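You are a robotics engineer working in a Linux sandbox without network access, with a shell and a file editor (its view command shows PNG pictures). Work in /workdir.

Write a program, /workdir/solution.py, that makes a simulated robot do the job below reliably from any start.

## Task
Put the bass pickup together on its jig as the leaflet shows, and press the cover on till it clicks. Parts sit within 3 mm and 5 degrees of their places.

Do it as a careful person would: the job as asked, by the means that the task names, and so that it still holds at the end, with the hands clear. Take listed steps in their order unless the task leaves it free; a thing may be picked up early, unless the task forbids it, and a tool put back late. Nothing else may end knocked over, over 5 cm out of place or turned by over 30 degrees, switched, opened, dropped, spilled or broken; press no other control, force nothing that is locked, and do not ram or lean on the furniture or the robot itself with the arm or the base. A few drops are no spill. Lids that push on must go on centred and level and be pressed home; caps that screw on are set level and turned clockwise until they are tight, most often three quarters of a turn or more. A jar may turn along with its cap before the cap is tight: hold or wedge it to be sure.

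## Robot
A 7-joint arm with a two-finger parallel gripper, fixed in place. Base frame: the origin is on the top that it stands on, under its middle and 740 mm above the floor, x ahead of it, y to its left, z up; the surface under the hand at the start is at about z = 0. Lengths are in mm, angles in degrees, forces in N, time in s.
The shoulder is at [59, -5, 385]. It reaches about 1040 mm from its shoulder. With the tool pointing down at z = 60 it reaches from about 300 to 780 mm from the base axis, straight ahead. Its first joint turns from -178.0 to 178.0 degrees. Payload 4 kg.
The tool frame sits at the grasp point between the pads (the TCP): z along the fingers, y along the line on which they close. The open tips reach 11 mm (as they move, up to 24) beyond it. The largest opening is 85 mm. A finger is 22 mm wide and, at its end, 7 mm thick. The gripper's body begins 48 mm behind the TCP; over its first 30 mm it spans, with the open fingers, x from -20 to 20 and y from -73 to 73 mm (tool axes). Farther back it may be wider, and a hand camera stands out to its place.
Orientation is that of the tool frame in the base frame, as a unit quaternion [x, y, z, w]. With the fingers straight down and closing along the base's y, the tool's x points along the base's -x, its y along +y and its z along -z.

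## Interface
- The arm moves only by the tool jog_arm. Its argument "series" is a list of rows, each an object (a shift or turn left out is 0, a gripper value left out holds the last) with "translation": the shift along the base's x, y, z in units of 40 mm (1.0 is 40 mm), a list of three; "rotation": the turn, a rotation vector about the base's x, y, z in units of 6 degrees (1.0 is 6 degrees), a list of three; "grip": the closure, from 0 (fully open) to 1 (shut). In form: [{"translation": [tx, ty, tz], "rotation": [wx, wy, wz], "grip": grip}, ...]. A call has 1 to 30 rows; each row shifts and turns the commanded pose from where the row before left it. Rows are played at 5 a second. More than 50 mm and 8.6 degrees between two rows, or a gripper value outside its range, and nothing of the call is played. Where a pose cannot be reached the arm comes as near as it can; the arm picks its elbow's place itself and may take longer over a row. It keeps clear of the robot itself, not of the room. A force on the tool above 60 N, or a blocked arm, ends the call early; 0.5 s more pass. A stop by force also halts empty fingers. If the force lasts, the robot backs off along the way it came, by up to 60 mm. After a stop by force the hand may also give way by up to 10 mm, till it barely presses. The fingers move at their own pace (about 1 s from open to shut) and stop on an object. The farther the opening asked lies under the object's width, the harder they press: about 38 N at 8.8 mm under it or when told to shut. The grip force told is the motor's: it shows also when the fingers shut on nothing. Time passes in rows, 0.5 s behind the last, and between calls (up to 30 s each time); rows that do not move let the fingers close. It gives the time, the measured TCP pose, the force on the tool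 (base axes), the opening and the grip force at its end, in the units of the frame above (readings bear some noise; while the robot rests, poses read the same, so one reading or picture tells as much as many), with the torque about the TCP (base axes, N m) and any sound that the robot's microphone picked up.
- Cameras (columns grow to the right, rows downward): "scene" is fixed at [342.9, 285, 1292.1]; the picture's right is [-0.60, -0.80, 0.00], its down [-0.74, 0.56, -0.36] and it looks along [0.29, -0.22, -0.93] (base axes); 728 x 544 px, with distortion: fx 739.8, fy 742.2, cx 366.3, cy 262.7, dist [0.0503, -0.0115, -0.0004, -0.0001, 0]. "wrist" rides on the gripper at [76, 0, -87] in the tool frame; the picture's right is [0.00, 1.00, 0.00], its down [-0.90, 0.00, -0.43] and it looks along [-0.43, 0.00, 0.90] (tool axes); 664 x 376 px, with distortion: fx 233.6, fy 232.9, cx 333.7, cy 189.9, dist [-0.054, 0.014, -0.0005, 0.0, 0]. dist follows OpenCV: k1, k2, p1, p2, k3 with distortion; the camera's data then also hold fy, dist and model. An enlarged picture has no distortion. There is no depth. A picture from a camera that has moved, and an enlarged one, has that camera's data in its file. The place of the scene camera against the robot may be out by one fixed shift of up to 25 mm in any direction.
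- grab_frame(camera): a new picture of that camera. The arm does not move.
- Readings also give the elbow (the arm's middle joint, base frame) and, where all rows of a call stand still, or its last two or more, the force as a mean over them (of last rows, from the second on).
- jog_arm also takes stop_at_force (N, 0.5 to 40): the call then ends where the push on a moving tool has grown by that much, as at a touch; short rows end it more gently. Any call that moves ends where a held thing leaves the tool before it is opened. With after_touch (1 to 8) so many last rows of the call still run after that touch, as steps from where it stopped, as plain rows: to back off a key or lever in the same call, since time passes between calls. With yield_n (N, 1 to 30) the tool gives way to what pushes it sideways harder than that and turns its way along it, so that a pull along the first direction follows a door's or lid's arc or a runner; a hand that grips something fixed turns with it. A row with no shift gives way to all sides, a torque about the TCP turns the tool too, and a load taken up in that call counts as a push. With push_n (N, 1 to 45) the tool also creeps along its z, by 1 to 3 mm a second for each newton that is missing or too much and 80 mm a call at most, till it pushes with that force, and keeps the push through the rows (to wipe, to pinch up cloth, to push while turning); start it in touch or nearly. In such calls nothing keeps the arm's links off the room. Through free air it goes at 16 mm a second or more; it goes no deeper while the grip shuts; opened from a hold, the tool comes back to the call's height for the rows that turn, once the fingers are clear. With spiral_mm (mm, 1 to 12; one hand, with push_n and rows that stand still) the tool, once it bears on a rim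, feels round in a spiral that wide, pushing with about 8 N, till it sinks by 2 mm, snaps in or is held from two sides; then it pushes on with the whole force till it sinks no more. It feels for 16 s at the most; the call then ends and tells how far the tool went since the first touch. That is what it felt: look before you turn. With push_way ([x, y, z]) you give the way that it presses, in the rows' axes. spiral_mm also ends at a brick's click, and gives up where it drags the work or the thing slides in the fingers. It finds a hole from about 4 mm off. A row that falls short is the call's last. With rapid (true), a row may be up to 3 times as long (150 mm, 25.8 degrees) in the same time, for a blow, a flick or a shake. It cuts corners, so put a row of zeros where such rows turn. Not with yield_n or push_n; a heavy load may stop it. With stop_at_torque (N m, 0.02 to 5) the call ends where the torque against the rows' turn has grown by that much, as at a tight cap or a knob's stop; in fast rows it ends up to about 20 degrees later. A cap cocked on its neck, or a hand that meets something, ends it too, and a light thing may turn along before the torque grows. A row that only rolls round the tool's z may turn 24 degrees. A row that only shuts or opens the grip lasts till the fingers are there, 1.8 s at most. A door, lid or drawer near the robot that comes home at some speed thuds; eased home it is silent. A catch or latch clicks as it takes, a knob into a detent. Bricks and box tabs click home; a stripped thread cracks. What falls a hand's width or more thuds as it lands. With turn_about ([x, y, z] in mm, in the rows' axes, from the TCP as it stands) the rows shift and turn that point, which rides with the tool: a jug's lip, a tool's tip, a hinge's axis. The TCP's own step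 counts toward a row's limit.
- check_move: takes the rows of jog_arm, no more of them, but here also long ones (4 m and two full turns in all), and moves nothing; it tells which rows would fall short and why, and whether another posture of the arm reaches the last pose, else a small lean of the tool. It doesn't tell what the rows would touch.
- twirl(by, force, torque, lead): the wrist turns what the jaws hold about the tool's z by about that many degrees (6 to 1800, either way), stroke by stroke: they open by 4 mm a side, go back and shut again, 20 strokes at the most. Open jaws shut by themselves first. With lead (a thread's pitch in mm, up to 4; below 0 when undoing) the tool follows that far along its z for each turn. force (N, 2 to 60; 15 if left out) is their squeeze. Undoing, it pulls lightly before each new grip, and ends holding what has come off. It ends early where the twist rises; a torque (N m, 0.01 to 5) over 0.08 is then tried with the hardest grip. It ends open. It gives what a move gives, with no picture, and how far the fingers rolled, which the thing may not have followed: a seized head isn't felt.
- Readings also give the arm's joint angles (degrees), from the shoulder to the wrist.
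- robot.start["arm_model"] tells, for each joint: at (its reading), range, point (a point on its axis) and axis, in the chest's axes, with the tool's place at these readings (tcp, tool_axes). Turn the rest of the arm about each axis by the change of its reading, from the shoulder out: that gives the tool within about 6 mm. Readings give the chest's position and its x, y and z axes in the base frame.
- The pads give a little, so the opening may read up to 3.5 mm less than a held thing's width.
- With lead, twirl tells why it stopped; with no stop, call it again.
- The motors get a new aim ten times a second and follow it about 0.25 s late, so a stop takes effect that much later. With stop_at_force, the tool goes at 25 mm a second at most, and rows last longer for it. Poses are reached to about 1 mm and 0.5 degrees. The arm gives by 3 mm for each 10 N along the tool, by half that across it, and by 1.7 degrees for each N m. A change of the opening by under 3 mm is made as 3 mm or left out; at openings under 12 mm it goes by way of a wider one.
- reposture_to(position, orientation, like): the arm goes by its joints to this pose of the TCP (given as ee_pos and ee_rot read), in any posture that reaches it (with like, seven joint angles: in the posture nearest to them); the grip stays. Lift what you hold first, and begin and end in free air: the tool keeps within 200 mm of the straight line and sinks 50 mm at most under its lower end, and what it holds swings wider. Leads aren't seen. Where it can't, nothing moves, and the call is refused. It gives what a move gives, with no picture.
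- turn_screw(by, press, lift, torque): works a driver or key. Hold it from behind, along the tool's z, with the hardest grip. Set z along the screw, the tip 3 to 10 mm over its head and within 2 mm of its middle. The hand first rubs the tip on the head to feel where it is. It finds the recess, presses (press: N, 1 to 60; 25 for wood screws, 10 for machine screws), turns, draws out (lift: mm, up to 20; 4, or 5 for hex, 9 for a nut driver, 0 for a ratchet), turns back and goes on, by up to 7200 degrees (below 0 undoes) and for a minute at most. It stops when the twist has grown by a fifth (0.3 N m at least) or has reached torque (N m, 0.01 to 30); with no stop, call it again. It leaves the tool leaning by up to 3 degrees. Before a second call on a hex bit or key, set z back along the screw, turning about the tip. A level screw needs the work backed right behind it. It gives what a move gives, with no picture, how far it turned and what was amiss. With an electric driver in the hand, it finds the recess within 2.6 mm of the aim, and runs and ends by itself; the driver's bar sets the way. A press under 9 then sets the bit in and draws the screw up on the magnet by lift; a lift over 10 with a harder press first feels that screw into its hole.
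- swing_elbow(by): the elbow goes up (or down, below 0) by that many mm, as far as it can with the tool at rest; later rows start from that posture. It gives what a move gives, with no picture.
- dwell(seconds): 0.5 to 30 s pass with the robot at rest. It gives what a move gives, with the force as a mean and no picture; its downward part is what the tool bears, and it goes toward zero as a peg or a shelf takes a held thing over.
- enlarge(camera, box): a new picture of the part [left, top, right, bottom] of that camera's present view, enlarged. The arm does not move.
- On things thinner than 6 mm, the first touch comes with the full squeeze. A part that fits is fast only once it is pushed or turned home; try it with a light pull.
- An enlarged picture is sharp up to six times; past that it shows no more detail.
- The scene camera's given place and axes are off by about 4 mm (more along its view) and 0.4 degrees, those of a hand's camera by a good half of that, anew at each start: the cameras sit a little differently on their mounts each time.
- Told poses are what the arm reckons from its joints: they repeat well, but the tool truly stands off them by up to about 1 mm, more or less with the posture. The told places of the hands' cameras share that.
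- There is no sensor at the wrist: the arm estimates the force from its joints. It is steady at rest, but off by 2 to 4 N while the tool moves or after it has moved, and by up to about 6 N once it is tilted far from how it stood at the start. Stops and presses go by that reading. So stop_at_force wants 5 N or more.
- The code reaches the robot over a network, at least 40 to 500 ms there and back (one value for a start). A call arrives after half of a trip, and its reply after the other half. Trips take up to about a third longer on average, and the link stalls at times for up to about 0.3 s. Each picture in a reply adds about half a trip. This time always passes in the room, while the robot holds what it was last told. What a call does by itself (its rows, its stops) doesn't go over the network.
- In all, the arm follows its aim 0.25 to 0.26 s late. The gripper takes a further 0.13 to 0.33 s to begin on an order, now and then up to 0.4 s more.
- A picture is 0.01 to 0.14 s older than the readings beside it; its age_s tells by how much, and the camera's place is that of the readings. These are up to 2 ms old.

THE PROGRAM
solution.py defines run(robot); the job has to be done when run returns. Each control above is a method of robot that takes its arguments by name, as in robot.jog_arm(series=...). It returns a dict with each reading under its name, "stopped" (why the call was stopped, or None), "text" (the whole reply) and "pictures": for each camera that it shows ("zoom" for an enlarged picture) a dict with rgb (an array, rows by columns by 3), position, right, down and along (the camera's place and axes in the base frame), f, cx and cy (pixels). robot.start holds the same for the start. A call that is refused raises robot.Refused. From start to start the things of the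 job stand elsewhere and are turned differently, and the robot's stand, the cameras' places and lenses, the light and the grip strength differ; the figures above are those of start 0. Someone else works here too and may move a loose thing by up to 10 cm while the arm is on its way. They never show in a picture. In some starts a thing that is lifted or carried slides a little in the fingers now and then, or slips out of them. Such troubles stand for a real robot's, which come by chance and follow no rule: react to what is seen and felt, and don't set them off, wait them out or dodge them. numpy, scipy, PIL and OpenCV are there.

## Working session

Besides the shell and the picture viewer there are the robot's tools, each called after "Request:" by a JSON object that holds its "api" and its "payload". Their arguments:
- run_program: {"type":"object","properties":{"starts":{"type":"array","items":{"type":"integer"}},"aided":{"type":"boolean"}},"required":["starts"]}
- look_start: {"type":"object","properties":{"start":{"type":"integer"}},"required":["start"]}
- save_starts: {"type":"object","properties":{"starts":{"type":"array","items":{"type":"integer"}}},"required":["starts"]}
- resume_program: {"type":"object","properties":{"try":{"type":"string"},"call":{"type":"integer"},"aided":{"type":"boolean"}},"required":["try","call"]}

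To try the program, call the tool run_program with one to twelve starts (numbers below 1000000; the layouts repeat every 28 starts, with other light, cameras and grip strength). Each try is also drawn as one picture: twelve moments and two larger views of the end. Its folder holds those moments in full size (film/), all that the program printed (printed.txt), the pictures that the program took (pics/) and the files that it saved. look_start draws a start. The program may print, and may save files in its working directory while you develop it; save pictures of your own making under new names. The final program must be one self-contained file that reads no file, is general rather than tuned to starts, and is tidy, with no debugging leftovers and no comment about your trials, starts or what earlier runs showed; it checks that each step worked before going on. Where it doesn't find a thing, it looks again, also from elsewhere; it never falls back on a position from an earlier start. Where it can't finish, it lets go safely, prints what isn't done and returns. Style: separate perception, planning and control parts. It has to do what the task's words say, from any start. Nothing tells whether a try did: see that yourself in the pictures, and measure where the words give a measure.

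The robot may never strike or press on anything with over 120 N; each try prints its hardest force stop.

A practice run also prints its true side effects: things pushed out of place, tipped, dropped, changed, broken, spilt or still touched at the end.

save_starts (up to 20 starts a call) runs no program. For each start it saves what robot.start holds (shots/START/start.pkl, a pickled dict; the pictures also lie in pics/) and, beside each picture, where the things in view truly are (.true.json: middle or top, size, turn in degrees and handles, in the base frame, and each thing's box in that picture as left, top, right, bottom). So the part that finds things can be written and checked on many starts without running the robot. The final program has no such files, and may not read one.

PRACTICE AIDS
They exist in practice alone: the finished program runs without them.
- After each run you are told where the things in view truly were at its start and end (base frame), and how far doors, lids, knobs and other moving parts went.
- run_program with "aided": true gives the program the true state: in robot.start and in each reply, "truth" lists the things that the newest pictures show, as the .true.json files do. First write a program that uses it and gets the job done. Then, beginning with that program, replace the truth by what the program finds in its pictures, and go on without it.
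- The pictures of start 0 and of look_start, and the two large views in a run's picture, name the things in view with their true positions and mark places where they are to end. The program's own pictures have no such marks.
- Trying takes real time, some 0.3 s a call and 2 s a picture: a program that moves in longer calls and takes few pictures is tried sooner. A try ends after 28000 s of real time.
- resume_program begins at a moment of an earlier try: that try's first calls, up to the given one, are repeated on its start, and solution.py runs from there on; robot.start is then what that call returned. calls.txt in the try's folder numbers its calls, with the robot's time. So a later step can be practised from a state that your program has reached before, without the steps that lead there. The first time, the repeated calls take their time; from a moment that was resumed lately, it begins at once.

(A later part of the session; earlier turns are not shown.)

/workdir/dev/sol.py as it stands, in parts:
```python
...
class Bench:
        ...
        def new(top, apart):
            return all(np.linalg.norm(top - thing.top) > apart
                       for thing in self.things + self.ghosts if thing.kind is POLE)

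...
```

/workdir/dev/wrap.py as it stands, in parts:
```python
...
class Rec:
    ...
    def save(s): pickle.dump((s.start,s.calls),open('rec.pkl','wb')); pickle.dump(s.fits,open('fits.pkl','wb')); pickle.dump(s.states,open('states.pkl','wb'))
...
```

View /workdir/m243.png

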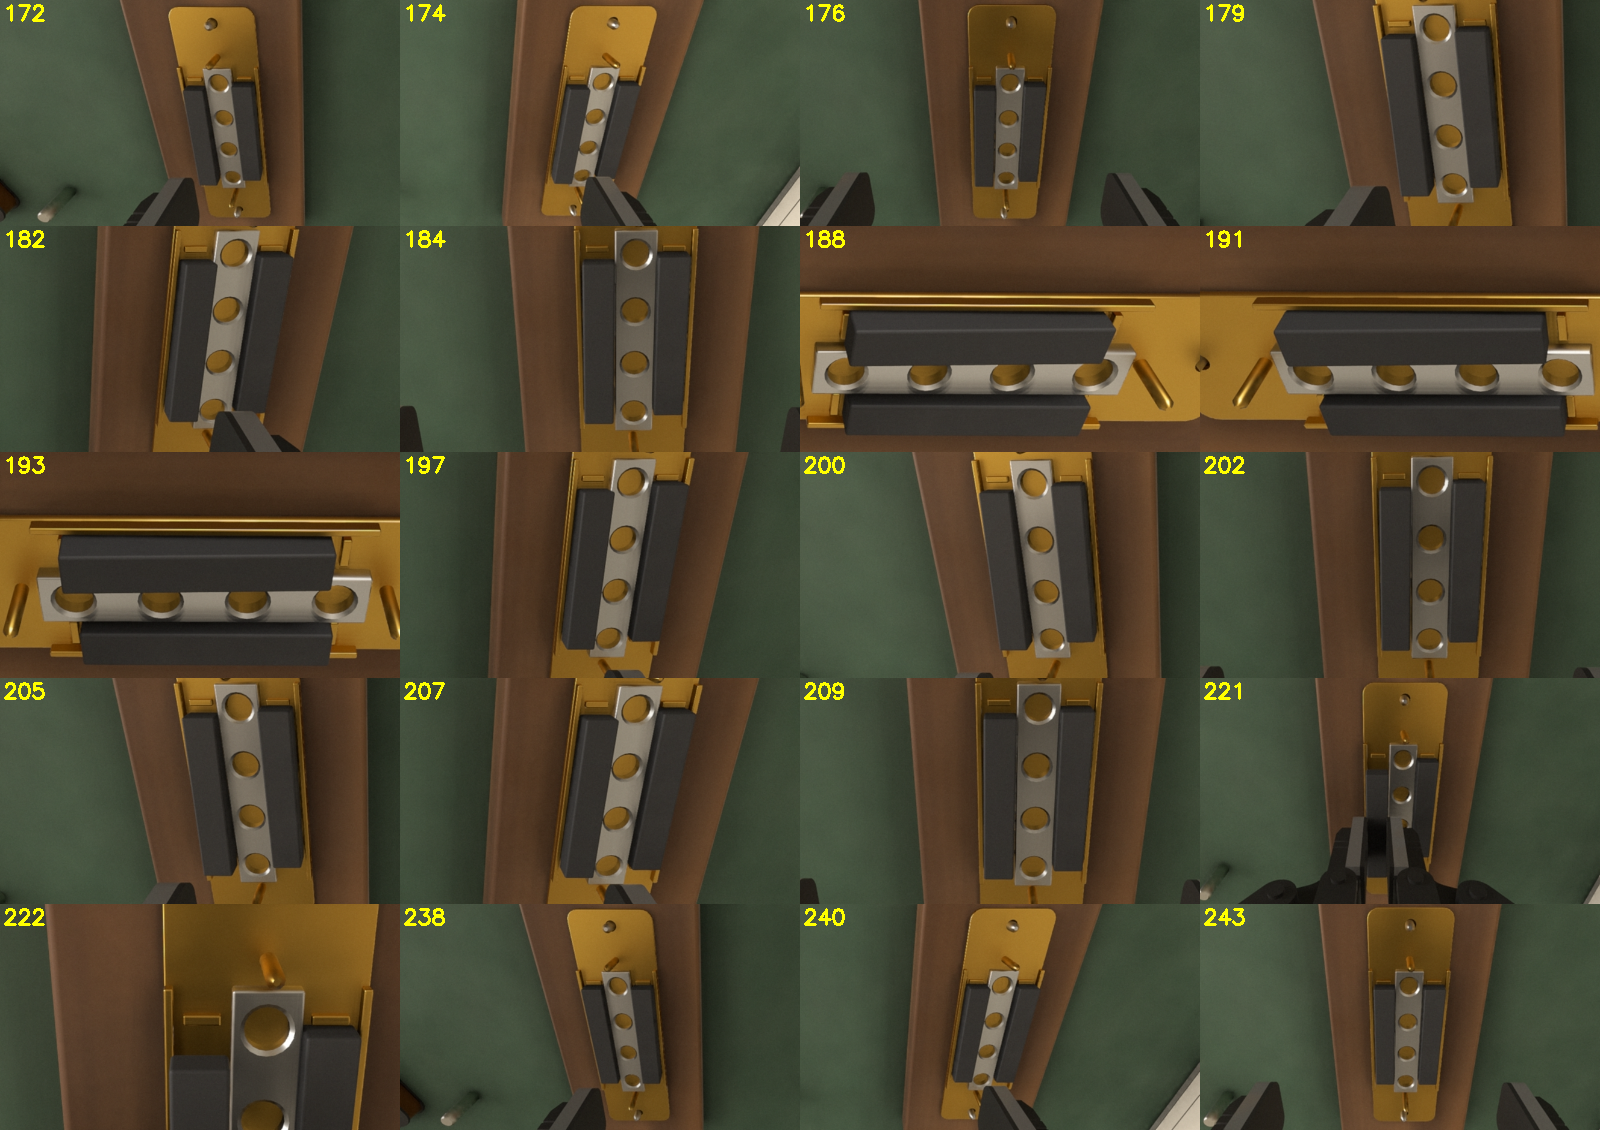

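Request:
{"api": "run_program", "payload": {"starts": [248,249,250,251,252,253,254,255,256,257,258,259]}}

```text
start 248: the program ran to its end; ended at 618 s after 383 calls; force stops 0; side effects: none; picture: runs/059_start248/film.png
truly, at the start (base frame, mm): pickup base plate middle [719.0, -116.0, 9.0], turned -34.0 degrees; ferrite bar middle [712.0, 70.0, 18.0], turned 175.0 degrees; ferrite bar middle [715.0, 110.0, 18.0], turned 175.0 degrees; pole piece middle [371.0, -20.0, 13.0], turned -69.0 degrees; pole piece middle [500.0, 57.0, 13.0], turned 24.0 degrees; pole piece middle [433.0, -33.0, 13.0], turned -36.0 degrees; pole piece middle [404.0, -16.0, 13.0], turned 40.0 degrees; wound coil middle [367.0, -144.0, 7.0], turned 131.0 degrees; pickup cover middle [511.0, 113.0, 12.0], turned 165.0 degrees; leaflet middle [592.0, -346.0, 133.0], turned 167.0 degrees
truly, at the end (base frame, mm): pickup base plate middle [545.0, -90.0, 29.0], turned 0.0 degrees; pole piece middle [536.0, -90.0, 35.0], turned -76.0 degrees; pole piece middle [573.0, -90.0, 35.0], turned 28.0 degrees; pole piece middle [555.0, -90.0, 35.0], turned -34.0 degrees; pole piece middle [517.0, -90.0, 35.0], turned 33.0 degrees; wound coil middle [545.0, -90.0, 37.0], turned 180.0 degrees; pickup cover middle [545.0, -90.0, 34.0], turned 179.0 degrees; leaflet middle [592.0, -346.0, 133.0], turned 167.0 degrees; parts rest middle [711.0, 55.0, 8.0], turned 175.0 degrees; drilled block middle [365.0, 75.0, 7.0], turned 180.0 degrees

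start 249: the program ran to its end; ended at 609 s after 407 calls; force stops 0; side effects: none; picture: runs/059_start249/film.png
truly, at the start (base frame, mm): pickup base plate middle [571.0, 56.0, 9.0], turned 118.0 degrees; ferrite bar middle [717.0, -47.0, 18.0], turned -167.0 degrees; ferrite bar middle [708.0, -8.0, 18.0], turned -167.0 degrees; pole piece middle [349.0, -195.0, 13.0], turned 126.0 degrees; pole piece middle [489.0, -57.0, 13.0], turned -58.0 degrees; pole piece middle [411.0, -82.0, 13.0], turned 97.0 degrees; pole piece middle [500.0, 86.0, 13.0], turned 166.0 degrees; wound coil middle [558.0, -10.0, 7.0], turned 113.0 degrees; pickup cover middle [354.0, -87.0, 12.0], turned -85.0 degrees; leaflet middle [535.0, -341.0, 133.0], turned -180.0 degrees; drilled block middle [365.0, 25.0, 7.0], turned 180.0 degrees
truly, at the end (base frame, mm): pickup base plate middle [545.0, -140.0, 29.0], turned 180.0 degrees; pole piece middle [554.0, -140.0, 35.0], turned 149.0 degrees; pole piece middle [573.0, -140.0, 35.0], turned -35.0 degrees; pole piece middle [516.0, -140.0, 35.0], turned 100.0 degrees; pole piece middle [535.0, -140.0, 35.0], turned 146.0 degrees; wound coil middle [545.0, -140.0, 37.0], turned -180.0 degrees; pickup cover middle [545.0, -140.0, 34.0], turned 0.0 degrees; leaflet middle [535.0, -341.0, 133.0], turned -180.0 degrees; parts rest middle [721.0, -61.0, 8.0], turned -167.0 degrees; drilled block middle [365.0, 25.0, 7.0], turned 180.0 degrees

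start 250: the program ran to its end; ended at 656 s after 413 calls; force stops 0; side effects: none; picture: runs/059_start250/film.png
truly, at the start (base frame, mm): pickup base plate middle [551.0, 3.0, 9.0], turned 167.0 degrees; ferrite bar middle [781.0, -31.0, 18.0], turned -177.0 degrees; ferrite bar middle [779.0, 9.0, 18.0], turned -177.0 degrees; pole piece middle [649.0, -23.0, 13.0], turned -124.0 degrees; pole piece middle [668.0, 83.0, 13.0], turned 137.0 degrees; pole piece middle [559.0, -62.0, 13.0], turned 143.0 degrees; pole piece middle [647.0, 46.0, 13.0], turned 58.0 degrees; wound coil middle [222.0, 25.0, 7.0], turned 124.0 degrees; pickup cover middle [406.0, -96.0, 12.0], turned 72.0 degrees; leaflet middle [571.0, -301.0, 133.0], turned 173.0 degrees
truly, at the end (base frame, mm): pickup base plate middle [595.0, -140.0, 29.0], turned 180.0 degrees; pole piece middle [567.0, -140.0, 35.0], turned -124.0 degrees; pole piece middle [624.0, -140.0, 35.0], turned 125.0 degrees; pole piece middle [605.0, -140.0, 35.0], turned 146.0 degrees; pole piece middle [586.0, -140.0, 35.0], turned 55.0 degrees; wound coil middle [595.0, -140.0, 37.0], turned 180.0 degrees; pickup cover middle [595.0, -140.0, 34.0], turned 0.0 degrees; leaflet middle [571.0, -301.0, 133.0], turned 173.0 degrees; parts rest middle [782.0, -46.0, 8.0], turned -177.0 degrees; drilled block middle [415.0, 25.0, 7.0], turned 180.0 degrees
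base plate on the jig: the part slipped out of the fingers

start 251: the program ran to its end; ended at 627 s after 409 calls; force stops 0; side effects: none; picture: runs/059_start251/film.png
truly, at the start (base frame, mm): pickup base plate middle [609.0, 93.0, 9.0], turned -110.0 degrees; ferrite bar middle [841.0, -64.0, 18.0], turned -178.0 degrees; ferrite bar middle [839.0, -24.0, 18.0], turned -178.0 degrees; pole piece middle [755.0, 36.0, 13.0], turned 87.0 degrees; pole piece middle [667.0, -25.0, 13.0], turned -141.0 degrees; pole piece middle [708.0, 9.0, 13.0], turned 56.0 degrees; pole piece middle [595.0, -16.0, 13.0], turned -34.0 degrees; wound coil middle [473.0, -77.0, 7.0], turned 148.0 degrees; pickup cover middle [364.0, -159.0, 12.0], turned -1.0 degrees; drilled block middle [465.0, 75.0, 7.0], turned 180.0 degrees; leaflet middle [616.0, -342.0, 133.0], turned -174.0 degrees; parts rest middle [841.0, -79.0, 8.0], turned -178.0 degrees
truly, at the end (base frame, mm): pickup base plate middle [645.0, -90.0, 29.0], turned 180.0 degrees; pole piece middle [655.0, -90.0, 35.0], turned 79.0 degrees; pole piece middle [674.0, -91.0, 35.0], turned -82.0 degrees; pole piece middle [617.0, -90.0, 35.0], turned 56.0 degrees; pole piece middle [636.0, -90.0, 35.0], turned -34.0 degrees; wound coil middle [646.0, -91.0, 37.0], turned 180.0 degrees; pickup cover middle [645.0, -90.0, 34.0], turned 0.0 degrees; leaflet middle [616.0, -342.0, 133.0], turned -174.0 degrees; parts rest middle [841.0, -79.0, 8.0], turned -178.0 degrees; drilled block middle [465.0, 75.0, 7.0], turned 180.0 degrees
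base plate on the jig: the fingers did not close well on the base plate

start 252: the program ran to its end; ended at 638 s after 376 calls; force stops 0; side effects: none; picture: runs/059_start252/film.png
truly, at the start (base frame, mm): pickup base plate middle [704.0, 116.0, 12.0], turned 52.0 degrees; ferrite bar middle [808.0, 67.0, 18.0], turned 179.0 degrees; ferrite bar middle [808.0, 107.0, 18.0], turned 179.0 degrees; pole piece middle [439.0, -30.0, 13.0], turned 9.0 degrees; pole piece middle [615.0, 53.0, 13.0], turned -152.0 degrees; pole piece middle [541.0, -165.0, 13.0], turned 51.0 degrees; pole piece middle [680.0, -141.0, 13.0], turned 152.0 degrees; wound coil middle [569.0, 40.0, 7.0], turned 77.0 degrees; pickup cover middle [385.0, -136.0, 12.0], turned 32.0 degrees; drilled block middle [465.0, 75.0, 7.0], turned 180.0 degrees; parts rest middle [808.0, 52.0, 8.0], turned 179.0 degrees
truly, at the end (base frame, mm): pickup base plate middle [645.0, -90.0, 29.0], turned 0.0 degrees; pole piece middle [636.0, -90.0, 35.0], turned 11.0 degrees; pole piece middle [655.0, -90.0, 35.0], turned -146.0 degrees; pole piece middle [617.0, -90.0, 35.0], turned 58.0 degrees; pole piece middle [674.0, -90.0, 35.0], turned -125.0 degrees; wound coil middle [646.0, -90.0, 37.0], turned 0.0 degrees; pickup cover middle [645.0, -90.0, 34.0], turned 0.0 degrees; leaflet middle [670.0, -332.0, 133.0], turned -174.0 degrees; parts rest middle [807.0, 52.0, 8.0], turned 179.0 degrees; drilled block middle [465.0, 75.0, 7.0], turned 180.0 degrees

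start 253: the program ran to its end; ended at 665 s after 377 calls; force stops 0; side effects: none; picture: runs/059_start253/film.png
truly, at the start (base frame, mm): pickup base plate middle [688.0, -176.0, 18.0], turned 99.0 degrees; ferrite bar middle [670.0, -53.0, 18.0], turned -149.0 degrees; ferrite bar middle [649.0, -19.0, 18.0], turned -149.0 degrees; pole piece middle [314.0, -49.0, 13.0], turned -49.0 degrees; pole piece middle [364.0, -188.0, 13.0], turned 168.0 degrees; pole piece middle [415.0, -13.0, 13.0], turned -135.0 degrees; pole piece middle [501.0, -53.0, 13.0], turned 91.0 degrees; wound coil middle [447.0, 59.0, 7.0], turned 0.0 degrees; pickup cover middle [243.0, -189.0, 12.0], turned -104.0 degrees; parts rest middle [678.0, -66.0, 8.0], turned -149.0 degrees; drilled block middle [315.0, 25.0, 7.0], turned 180.0 degrees
truly, at the end (base frame, mm): pickup base plate middle [496.0, -140.0, 29.0], turned -180.0 degrees; pole piece middle [505.0, -140.0, 35.0], turned -31.0 degrees; pole piece middle [467.0, -140.0, 35.0], turned -172.0 degrees; pole piece middle [486.0, -140.0, 35.0], turned -138.0 degrees; pole piece middle [524.0, -140.0, 35.0], turned 94.0 degrees; wound coil middle [495.0, -140.0, 37.0], turned 0.0 degrees; pickup cover middle [496.0, -140.0, 34.0], turned 0.0 degrees; leaflet middle [522.0, -398.0, 133.0], turned -175.0 degrees; parts rest middle [678.0, -66.0, 8.0], turned -149.0 degrees; drilled block middle [315.0, 25.0, 7.0], turned 180.0 degrees

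start 254: the program ran to its end; ended at 705 s after 381 calls; force stops 0; side effects: none; picture: runs/059_start254/film.png
truly, at the start (base frame, mm): pickup base plate middle [688.0, 2.0, 9.0], turned 128.0 degrees; ferrite bar middle [835.0, 26.0, 18.0], turned -174.0 degrees; ferrite bar middle [831.0, 66.0, 18.0], turned -174.0 degrees; pole piece middle [393.0, 28.0, 13.0], turned -28.0 degrees; pole piece middle [556.0, 66.0, 13.0], turned -69.0 degrees; pole piece middle [509.0, -192.0, 13.0], turned -126.0 degrees; pole piece middle [421.0, -208.0, 13.0], turned 153.0 degrees; wound coil middle [584.0, -36.0, 7.0], turned 167.0 degrees; pickup cover middle [383.0, -119.0, 12.0], turned 170.0 degrees; leaflet middle [684.0, -345.0, 133.0], turned -174.0 degrees; stop tailpiece middle [95.0, -365.0, 8.0], turned 176.0 degrees; black pickup middle [105.0, -225.0, 13.0], turned -178.0 degrees
truly, at the end (base frame, mm): pickup base plate middle [645.0, -140.0, 29.0], turned 180.0 degrees; pole piece middle [635.0, -140.0, 35.0], turned -35.0 degrees; pole piece middle [673.0, -140.0, 35.0], turned -81.0 degrees; pole piece middle [654.0, -140.0, 35.0], turned -102.0 degrees; pole piece middle [616.0, -140.0, 35.0], turned -169.0 degrees; wound coil middle [645.0, -140.0, 37.0], turned 180.0 degrees; pickup cover middle [645.0, -140.0, 34.0], turned 180.0 degrees; leaflet middle [684.0, -345.0, 133.0], turned -174.0 degrees; parts rest middle [837.0, 11.0, 8.0], turned -174.0 degrees; drilled block middle [482.0, 58.0, 7.0], turned 173.0 degrees

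start 255: the program ran to its end; ended at 805 s after 373 calls; force stops 0; side effects: none; picture: runs/059_start255/film.png
truly, at the start (base frame, mm): pickup base plate middle [606.0, 88.0, 13.0], turned -33.0 degrees; ferrite bar middle [723.0, 44.0, 18.0], turned 163.0 degrees; ferrite bar middle [735.0, 82.0, 18.0], turned 163.0 degrees; pole piece middle [563.0, -28.0, 13.0], turned -55.0 degrees; pole piece middle [327.0, 51.0, 13.0], turned -37.0 degrees; pole piece middle [449.0, 4.0, 13.0], turned -109.0 degrees; pole piece middle [592.0, -156.0, 13.0], turned 165.0 degrees; wound coil middle [559.0, 70.0, 7.0], turned -28.0 degrees; pickup cover middle [388.0, -156.0, 12.0], turned 52.0 degrees; leaflet middle [559.0, -335.0, 133.0], turned -177.0 degrees
truly, at the end (base frame, mm): pickup base plate middle [595.0, -90.0, 29.0], turned 0.0 degrees; pole piece middle [624.0, -90.0, 35.0], turned 9.0 degrees; pole piece middle [586.0, -90.0, 35.0], turned -59.0 degrees; pole piece middle [567.0, -90.0, 35.0], turned -103.0 degrees; pole piece middle [605.0, -90.0, 35.0], turned -130.0 degrees; wound coil middle [595.0, -90.0, 37.0], turned 0.0 degrees; pickup cover middle [595.0, -90.0, 34.0], turned 0.0 degrees; parts rest middle [719.0, 29.0, 8.0], turned 163.0 degrees; leaflet middle [559.0, -335.0, 133.0], turned -177.0 degrees; drilled block middle [415.0, 75.0, 7.0], turned 180.0 degrees

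start 256: the program ran to its end; ended at 681 s after 386 calls; force stops 0; side effects: none; picture: runs/059_start256/film.png
truly, at the start (base frame, mm): pickup base plate middle [411.0, 466.0, 9.0], turned -49.0 degrees; ferrite bar middle [584.0, 615.0, 18.0], turned -134.0 degrees; ferrite bar middle [555.0, 643.0, 18.0], turned -134.0 degrees; pole piece middle [505.0, 531.0, 13.0], turned -147.0 degrees; pole piece middle [323.0, 118.0, 13.0], turned 125.0 degrees; pole piece middle [227.0, 290.0, 13.0], turned -138.0 degrees; pole piece middle [319.0, 179.0, 13.0], turned 142.0 degrees; wound coil middle [354.0, 255.0, 7.0], turned 10.0 degrees; pickup cover middle [460.0, 197.0, 12.0], turned 9.0 degrees; drilled block middle [311.0, 346.0, 7.0], turned -135.0 degrees; leaflet middle [668.0, 135.0, 133.0], turned -140.0 degrees; black pickup middle [233.0, -85.0, 13.0], turned -133.0 degrees
truly, at the end (base frame, mm): pickup base plate middle [556.0, 357.0, 29.0], turned -135.0 degrees; pole piece middle [562.0, 364.0, 35.0], turned -146.0 degrees; pole piece middle [576.0, 377.0, 35.0], turned 147.0 degrees; pole piece middle [535.0, 337.0, 35.0], turned -142.0 degrees; pole piece middle [549.0, 350.0, 35.0], turned 148.0 degrees; wound coil middle [555.0, 357.0, 37.0], turned 45.0 degrees; pickup cover middle [556.0, 357.0, 34.0], turned 45.0 degrees; leaflet middle [668.0, 135.0, 133.0], turned -140.0 degrees; drilled block middle [311.0, 346.0, 7.0], turned -135.0 degrees; parts rest middle [594.0, 605.0, 8.0], turned -134.0 degrees

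start 257: the program ran to its end; ended at 677 s after 396 calls; force stops 0; side effects: none; picture: runs/059_start257/film.png
truly, at the start (base frame, mm): pickup base plate middle [400.0, -419.0, 9.0], turned 54.0 degrees; ferrite bar middle [491.0, -486.0, 18.0], turned 136.0 degrees; ferrite bar middle [519.0, -457.0, 18.0], turned 136.0 degrees; pole piece middle [295.0, -399.0, 13.0], turned 143.0 degrees; pole piece middle [168.0, -214.0, 13.0], turned -28.0 degrees; pole piece middle [461.0, -347.0, 13.0], turned 126.0 degrees; pole piece middle [124.0, -239.0, 13.0], turned 160.0 degrees; wound coil middle [326.0, -330.0, 7.0], turned -43.0 degrees; pickup cover middle [25.0, -280.0, 12.0], turned -46.0 degrees; drilled block middle [240.0, -205.0, 7.0], turned 135.0 degrees; parts rest middle [480.0, -496.0, 8.0], turned 136.0 degrees
truly, at the end (base frame, mm): pickup base plate middle [251.0, -449.0, 29.0], turned 135.0 degrees; pole piece middle [258.0, -456.0, 35.0], turned -147.0 degrees; pole piece middle [231.0, -429.0, 35.0], turned -11.0 degrees; pole piece middle [271.0, -469.0, 35.0], turned 125.0 degrees; pole piece middle [244.0, -442.0, 35.0], turned -169.0 degrees; wound coil middle [251.0, -449.0, 37.0], turned -45.0 degrees; pickup cover middle [251.0, -449.0, 34.0], turned -45.0 degrees; leaflet middle [163.0, -607.0, 133.0], turned 144.0 degrees; parts rest middle [480.0, -496.0, 8.0], turned 136.0 degrees; drilled block middle [240.0, -205.0, 7.0], turned 135.0 degrees

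start 258: the program ran to its end; ended at 588 s after 372 calls; force stops 0; side effects: none; picture: runs/059_start258/film.png
truly, at the start (base frame, mm): pickup base plate middle [727.0, 35.0, 13.0], turned -27.0 degrees; ferrite bar middle [840.0, 31.0, 18.0], turned 179.0 degrees; ferrite bar middle [840.0, 71.0, 18.0], turned 179.0 degrees; pole piece middle [440.0, 133.0, 13.0], turned 135.0 degrees; pole piece middle [328.0, -73.0, 13.0], turned 177.0 degrees; pole piece middle [516.0, -10.0, 13.0], turned -22.0 degrees; pole piece middle [608.0, 132.0, 13.0], turned 100.0 degrees; wound coil middle [635.0, 27.0, 7.0], turned -110.0 degrees; pickup cover middle [425.0, -66.0, 12.0], turned -63.0 degrees; stop tailpiece middle [95.0, -315.0, 8.0], turned 176.0 degrees; black pickup middle [105.0, -175.0, 13.0], turned -178.0 degrees
truly, at the end (base frame, mm): pickup base plate middle [645.0, -90.0, 29.0], turned 0.0 degrees; pole piece middle [673.0, -90.0, 35.0], turned 125.0 degrees; pole piece middle [616.0, -90.0, 35.0], turned -169.0 degrees; pole piece middle [635.0, -90.0, 35.0], turned -22.0 degrees; pole piece middle [654.0, -90.0, 35.0], turned 79.0 degrees; wound coil middle [645.0, -90.0, 37.0], turned 180.0 degrees; pickup cover middle [645.0, -90.0, 34.0], turned 0.0 degrees; leaflet middle [699.0, -302.0, 133.0], turned -170.0 degrees; parts rest middle [839.0, 16.0, 8.0], turned 179.0 degrees; drilled block middle [465.0, 75.0, 7.0], turned -180.0 degrees

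start 259: the program ran to its end; ended at 791 s after 379 calls; force stops 0; side effects: none; picture: runs/059_start259/film.png
truly, at the start (base frame, mm): pickup base plate middle [490.0, -441.0, 9.0], turned 63.0 degrees; ferrite bar middle [556.0, -567.0, 18.0], turned 139.0 degrees; ferrite bar middle [582.0, -536.0, 18.0], turned 139.0 degrees; pole piece middle [411.0, -545.0, 13.0], turned -130.0 degrees; pole piece middle [251.0, -176.0, 13.0], turned -57.0 degrees; pole piece middle [135.0, -394.0, 13.0], turned -175.0 degrees; pole piece middle [165.0, -452.0, 13.0], turned -29.0 degrees; wound coil middle [393.0, -386.0, 7.0], turned -161.0 degrees; pickup cover middle [95.0, -229.0, 12.0], turned 159.0 degrees; drilled block middle [311.0, -276.0, 7.0], turned 135.0 degrees; leaflet middle [128.0, -615.0, 133.0], turned 132.0 degrees; parts rest middle [546.0, -578.0, 8.0], turned 139.0 degrees
truly, at the end (base frame, mm): pickup base plate middle [322.0, -520.0, 29.0], turned 135.0 degrees; pole piece middle [302.0, -499.0, 35.0], turned -37.0 degrees; pole piece middle [342.0, -540.0, 35.0], turned -57.0 degrees; pole piece middle [329.0, -526.0, 35.0], turned -146.0 degrees; pole piece middle [315.0, -513.0, 35.0], turned -56.0 degrees; wound coil middle [322.0, -519.0, 37.0], turned 135.0 degrees; pickup cover middle [322.0, -520.0, 34.0], turned 135.0 degrees; leaflet middle [128.0, -615.0, 133.0], turned 132.0 degrees; parts rest middle [546.0, -578.0, 8.0], turned 139.0 degrees; drilled block middle [311.0, -276.0, 7.0], turned 135.0 degrees
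```

```bash
cd /workdir; python3 dev/barcheck.py 059 "{248:(545,-90,0),249:(545,-140,0),250:(595,-140,0),251:(645,-90,0),252:(645,-90,0),253:(496,-140,0),254:(645,-140,0),255:(595,-90,0),256:(556,357,45),257:(251,-449,135),258:(645,-90,0),259:(322,-520,135)}"; python3 - <<'EOF'
import glob,cv2,numpy as np
t=[]
for s in range(248,260):
    f=sorted(glob.glob(f'runs/059_start{s}/pics/*_zoom.png'))[-1]
    im=cv2.resize(cv2.imread(f),(400,226)); cv2.putText(im,str(s),(5,22),0,0.7,(0,255,255),2); t.append(im)
end=np.vstack([np.hstack(t[i:i+4]) for i in range(0,12,4)])
cv2.imwrite('both_059.png',np.vstack([cv2.imread('bars_059.png'),end]))
EOF
cat runs/058*/printed.txt runs/059*/printed.txt | sort | uniq -c; cmp solution.py runs/059_start259/solution.py && cmp solution.py runs/058_start236/solution.py && echo "final = tested"; grep -nE "^import|^from|open\(|truth|print\(" solution.py
```

```text
248 169_zoom.json match 0.79 [[0.4, -11.7], [0.4, 11.9]] [0.3, 0.4]
249 204_zoom.json match 0.54 [[0.6, -13.1], [0.5, 10.9]] [0.1, -0.2]
250 204_zoom.json match 0.81 [[0.7, -11.7], [0.8, 12.7]] [-0.5, 0.0]
251 213_zoom.json match 0.54 [[-0.8, -13.3], [-0.4, 11.3]] [-0.1, 0.0]
252 176_zoom.json match 0.76 [[0.3, -11.8], [0.4, 12.1]] [-0.2, -0.1]
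253 172_zoom.json match 0.72 [[0.6, -11.2], [0.6, 11.7]] [-0.1, -0.3]
254 151_zoom.json match 0.55 [[1.2, -12.0], [0.8, 13.1]] [-0.9, -1.5]
255 182_zoom.json match 0.55 [[1.3, -11.2], [1.3, 11.6]] [-0.5, -0.8]
256 166_zoom.json match 0.65 [[0.2, -12.1], [0.1, 11.5]] [-0.2, -0.4]
257 170_zoom.json match 0.79 [[-0.4, -12.4], [-0.4, 11.6]] [-0.1, -0.2]
258 175_zoom.json match 0.81 [[0.1, -11.7], [0.2, 12.3]] [0.1, -0.0]
259 182_zoom.json match 0.67 [[-1.8, -11.9], [-2.1, 12.3]] [-0.2, -0.0]
      1 base plate on the jig: the fingers did not close well on the base plate
      3 base plate on the jig: the part slipped out of the fingers
      1 coil on its posts: there is no way to take a coil
      1 cover pressed on: the part slipped out of the fingers
      1 ferrite bar 2: the fingers did not close well on the ferrite bar
      1 ferrite bar 2: the part slipped out of the fingers
      1 pole piece 2: the part slipped out of the fingers
      1 pole piece 4: a pose was out of reach
      1 pole piece 4: the part slipped out of the fingers
final = tested
7:import contextlib
8:import itertools
9:from dataclasses import dataclass, replace
11:import cv2
12:import numpy as np
13:from scipy.spatial.transform import Rotation
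1953:                print(f"{step.title}: {trouble}")
1976:            print(f"{step.title}: {trouble}")
2235:        print(f"Stopped: {trouble}. Not done: {', '.join(step.title for step in job.to_do)}.")
```

View /workdir/both_059.png

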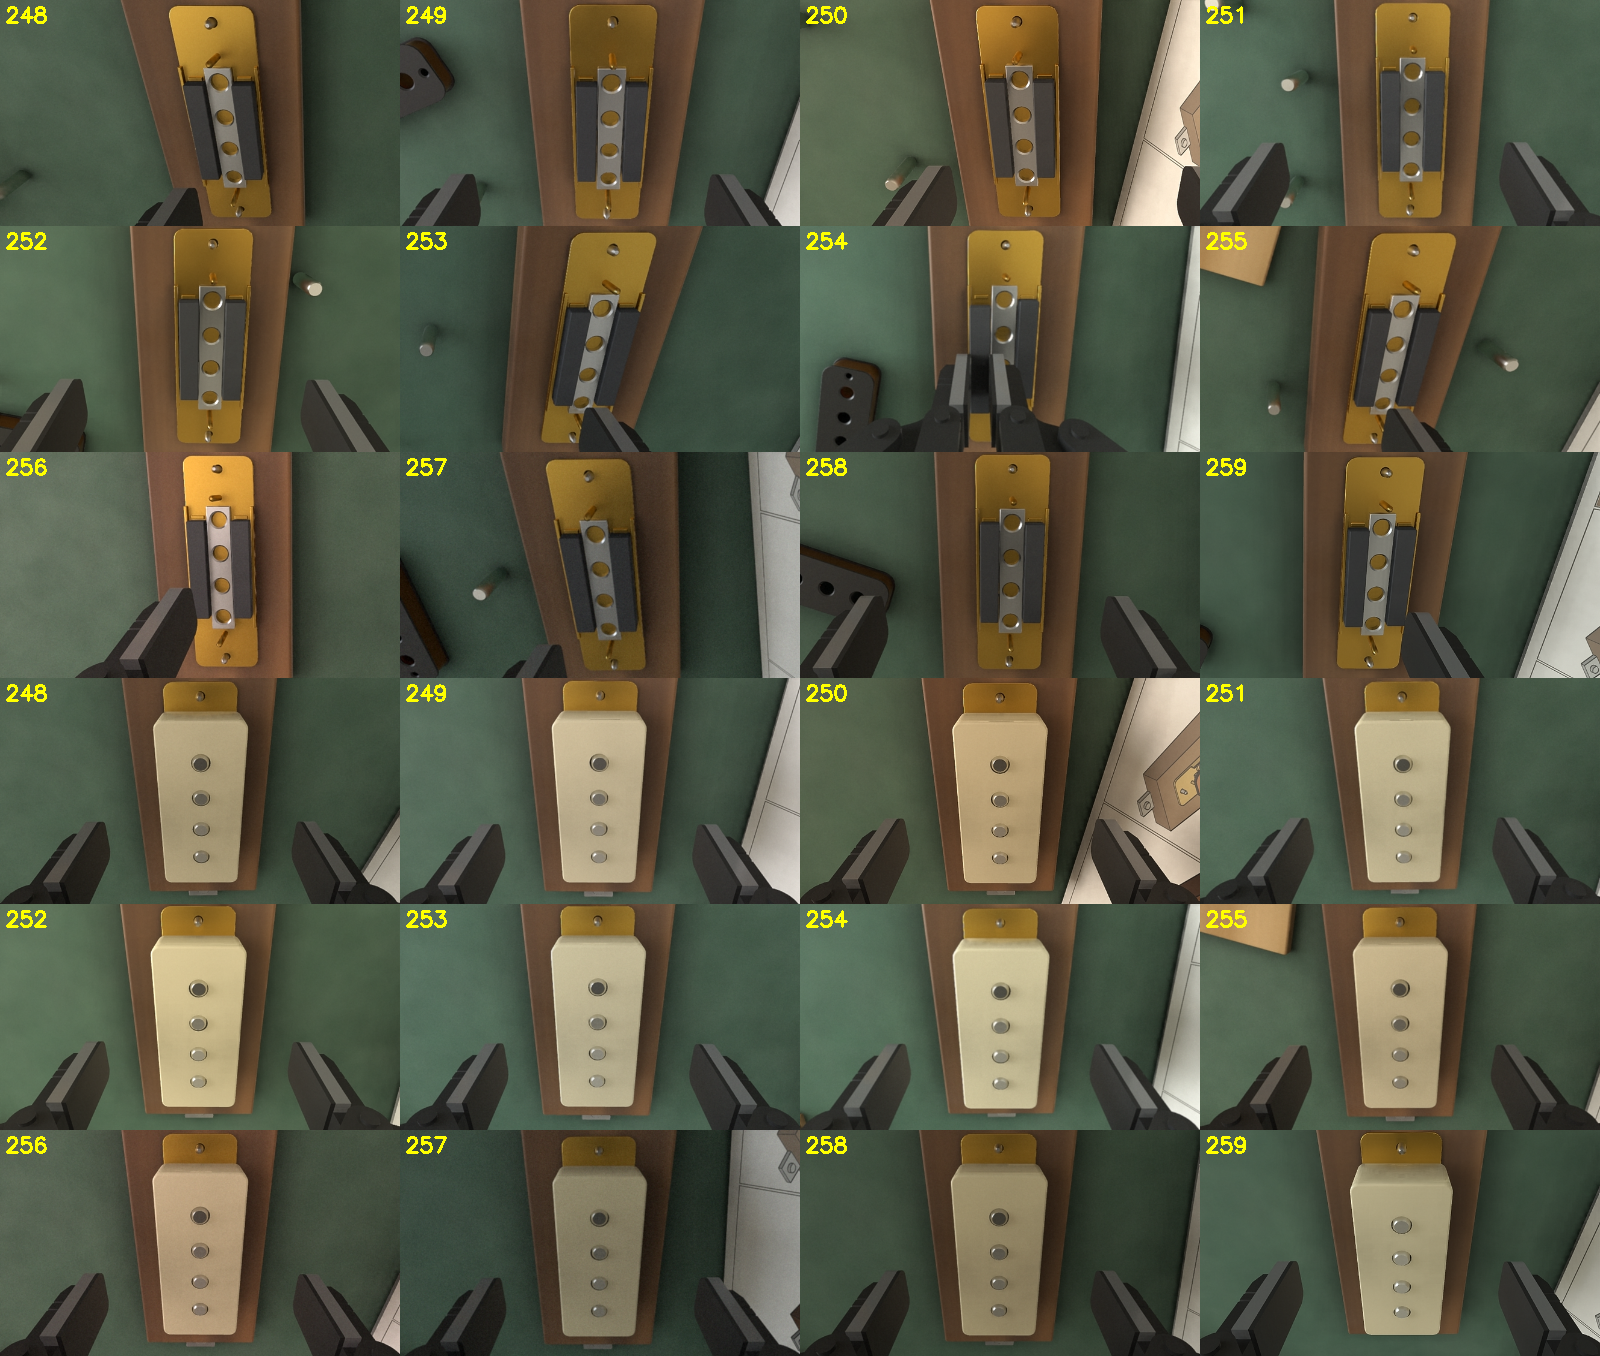

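```bash
cd /workdir && cmp solution.py dev/plain_v10.py && echo same && python3 -m py_compile solution.py && echo compiles && ls runs/059_start254 runs/059_start254/pics | grep -v json | head -80 && cat runs/059_start254/printed.txt
```

```text
same
compiles
runs/059_start254:
calls.txt
film
film.png
pics
printed.txt
solution.py

runs/059_start254/pics:
000_scene.png
000_wrist.png
001_wrist.png
006_zoom.png
009_wrist.png
011_wrist.png
014_wrist.png
017_wrist.png
019_wrist.png
022_wrist.png
024_wrist.png
027_zoom.png
031_zoom.png
035_zoom.png
038_zoom.png
040_zoom.png
043_zoom.png
045_zoom.png
048_zoom.png
051_zoom.png
054_zoom.png
056_zoom.png
070_zoom.png
071_zoom.png
083_zoom.png
086_zoom.png
088_zoom.png
092_zoom.png
094_zoom.png
096_zoom.png
109_zoom.png
110_zoom.png
126_zoom.png
129_zoom.png
131_zoom.png
134_zoom.png
137_zoom.png
139_zoom.png
151_zoom.png
152_zoom.png
172_zoom.png
174_zoom.png
176_zoom.png
180_zoom.png
182_zoom.png
184_zoom.png
187_zoom.png
189_zoom.png
192_zoom.png
203_zoom.png
204_zoom.png
216_zoom.png
219_zoom.png
221_zoom.png
224_zoom.png
227_zoom.png
229_zoom.png
241_zoom.png
242_zoom.png
253_zoom.png
255_zoom.png
258_zoom.png
261_zoom.png
263_zoom.png
265_zoom.png
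277_zoom.png
278_zoom.png
293_zoom.png
295_zoom.png
297_zoom.png
301_zoom.png
```

```bash
cd /workdir && python3 - <<'E'
from PIL import Image, ImageDraw
import os
d='runs/059_start254/pics'
names=['070','071','083','086','088','092','094','096','109','110','126','129','131','134','137','139']
W,H=400,300
sheet=Image.new('RGB',(W*4,H*4))
for i,n in enumerate(names):
    im=Image.open(f'{d}/{n}_zoom.png').convert('RGB'); im.thumbnail((W,H))
    ImageDraw.Draw(im).text((5,5),n,fill=(255,255,0))
    sheet.paste(im,((i%4)*W,(i//4)*H))
sheet.save('check_254.png')
E
```

```text
(no output)
```

View /workdir/check_254.png

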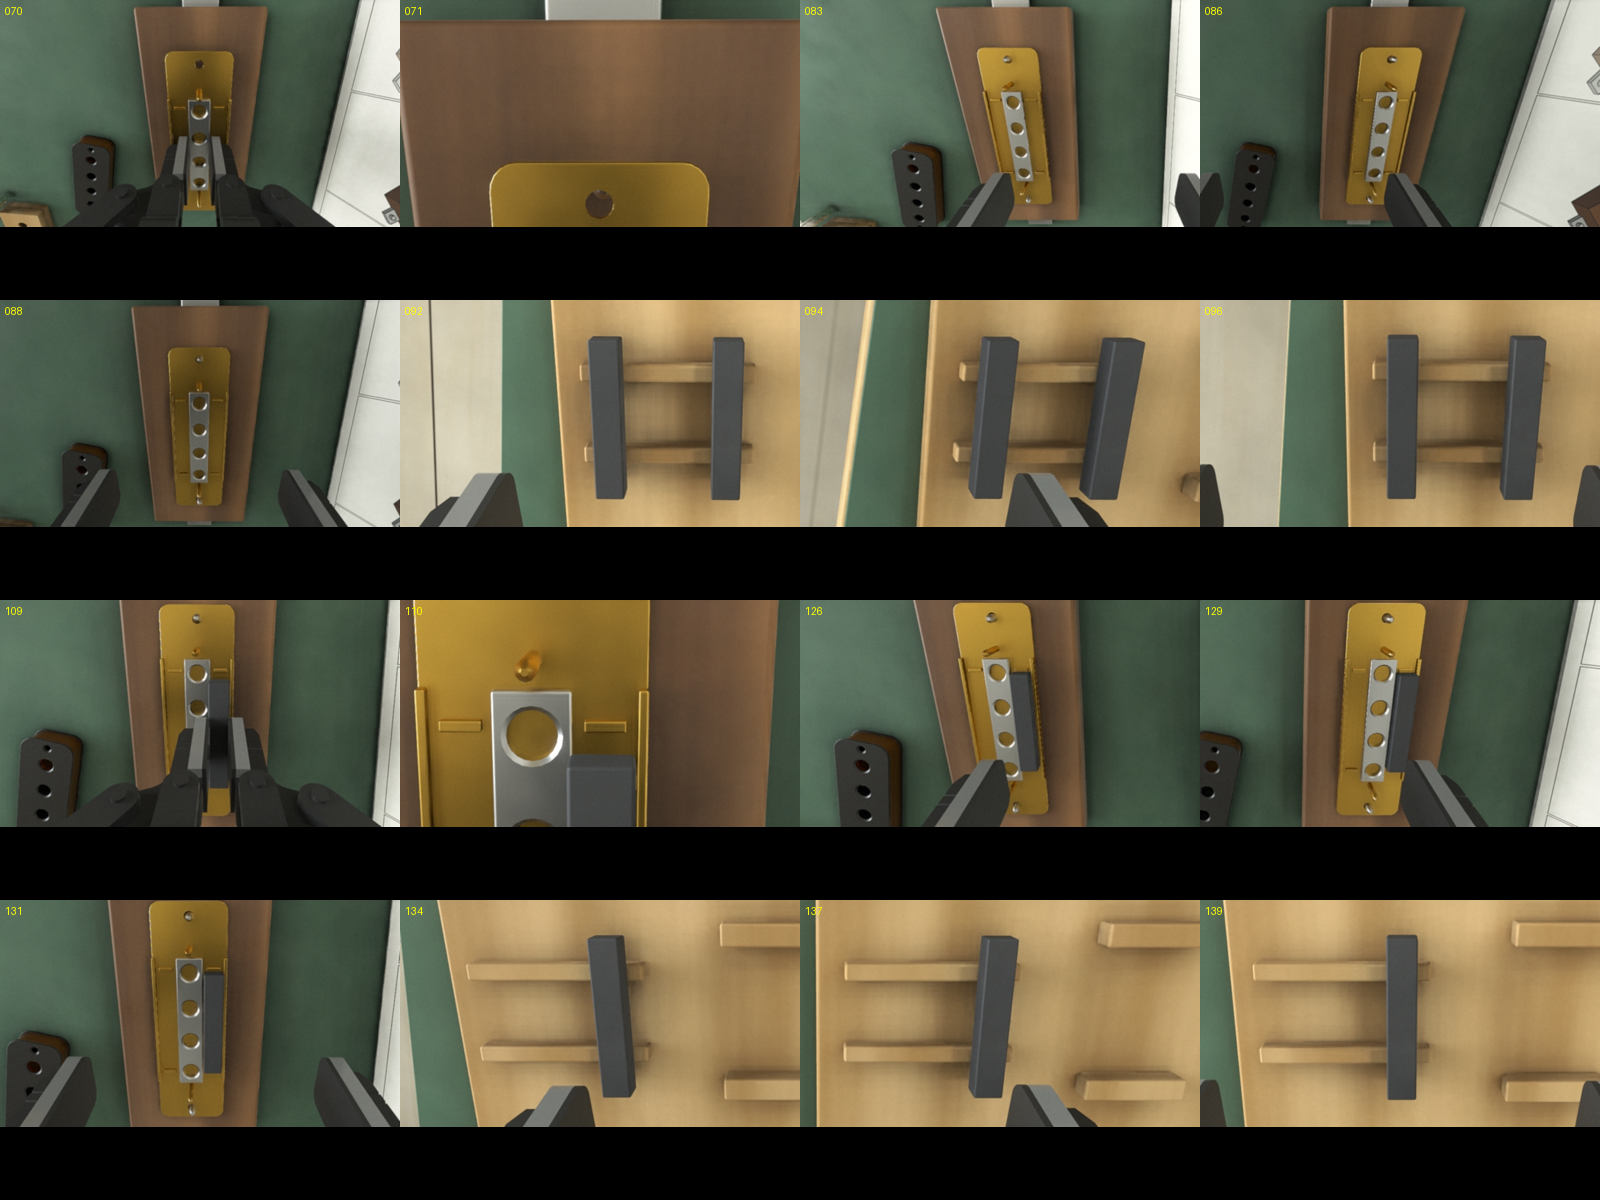

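```bash
cd /workdir && python3 - <<'E'
from PIL import Image, ImageDraw
import glob, os
fs=[f for f in sorted(glob.glob('runs/059_start254/pics/*_zoom.png')) if 151<=int(os.path.basename(f).split('_')[0])<=380]
print(len(fs))
W,H=266,152
cols=6
sheet=Image.new('RGB',(W*cols,H*((len(fs)+cols-1)//cols)))
for i,f in enumerate(fs):
    im=Image.open(f).convert('RGB'); im.thumbnail((W,H))
    ImageDraw.Draw(im).text((5,5),os.path.basename(f)[:3],fill=(255,255,0))
    sheet.paste(im,((i%cols)*W,(i//cols)*H))
sheet.save('check_254b.png')
E
```

```text
48
```

View /workdir/check_254b.png

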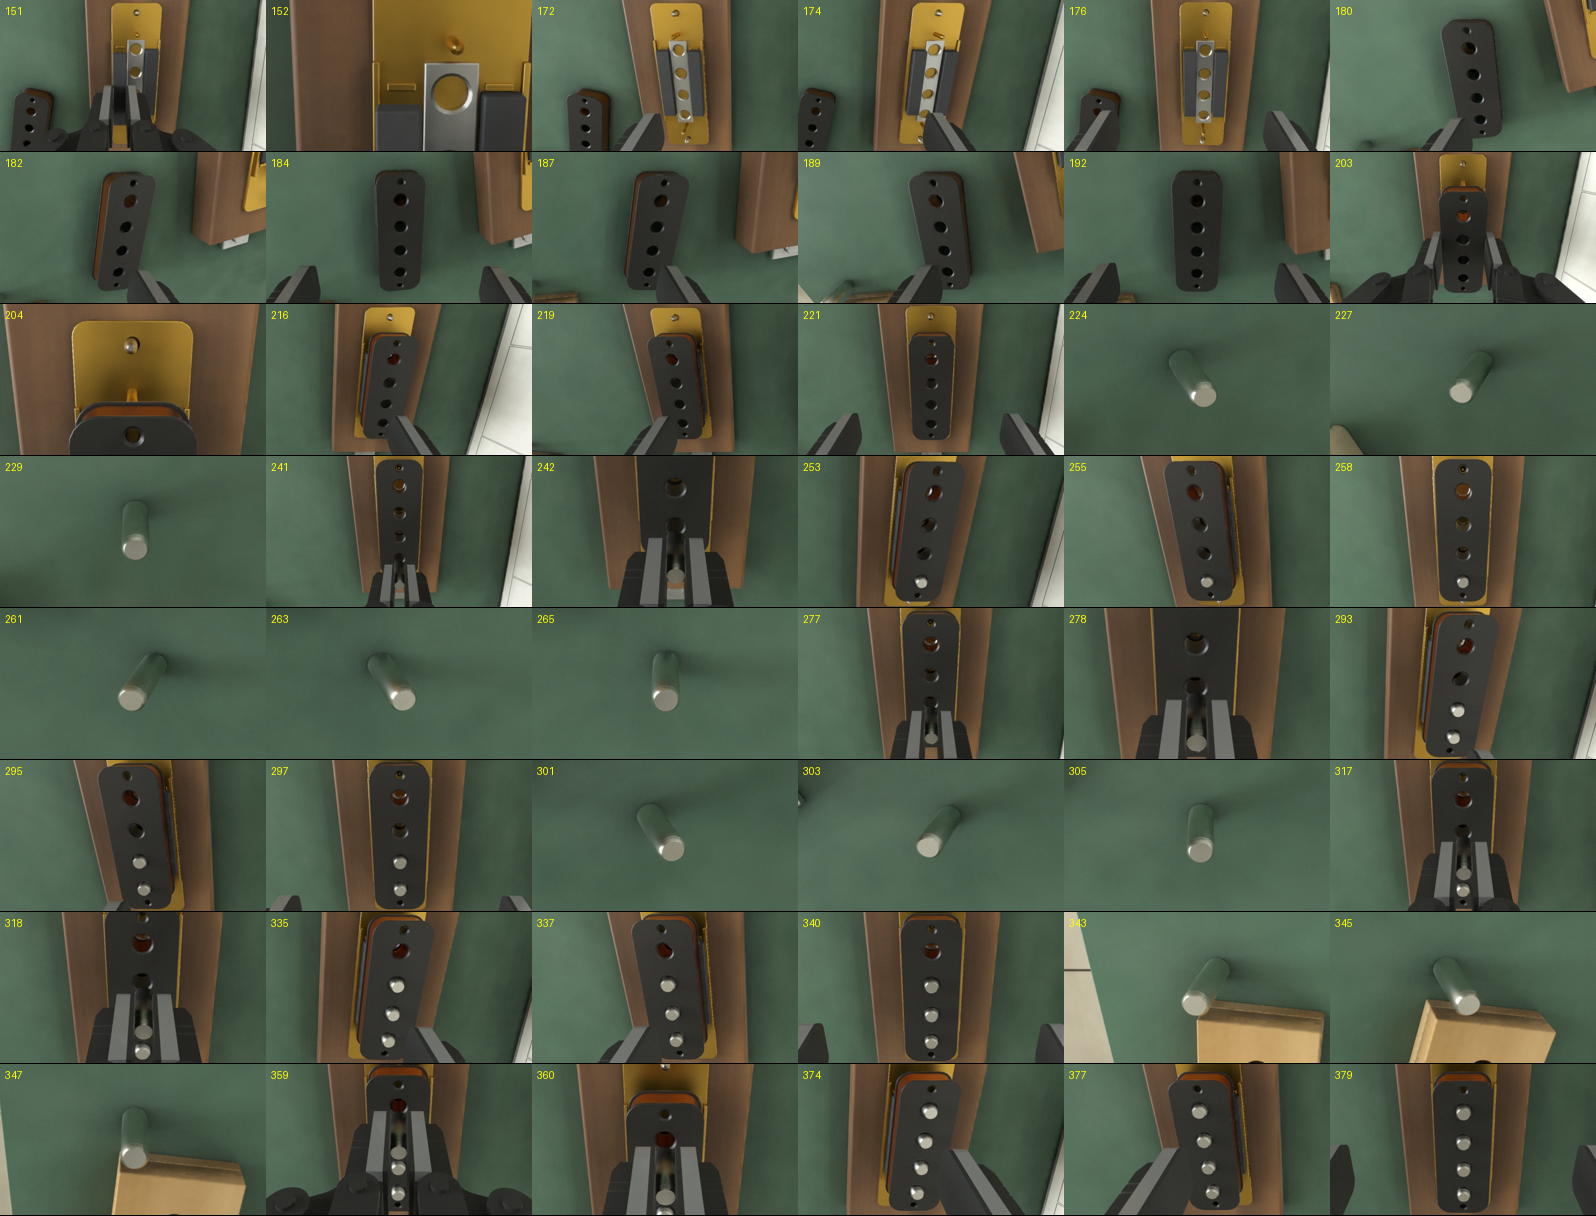

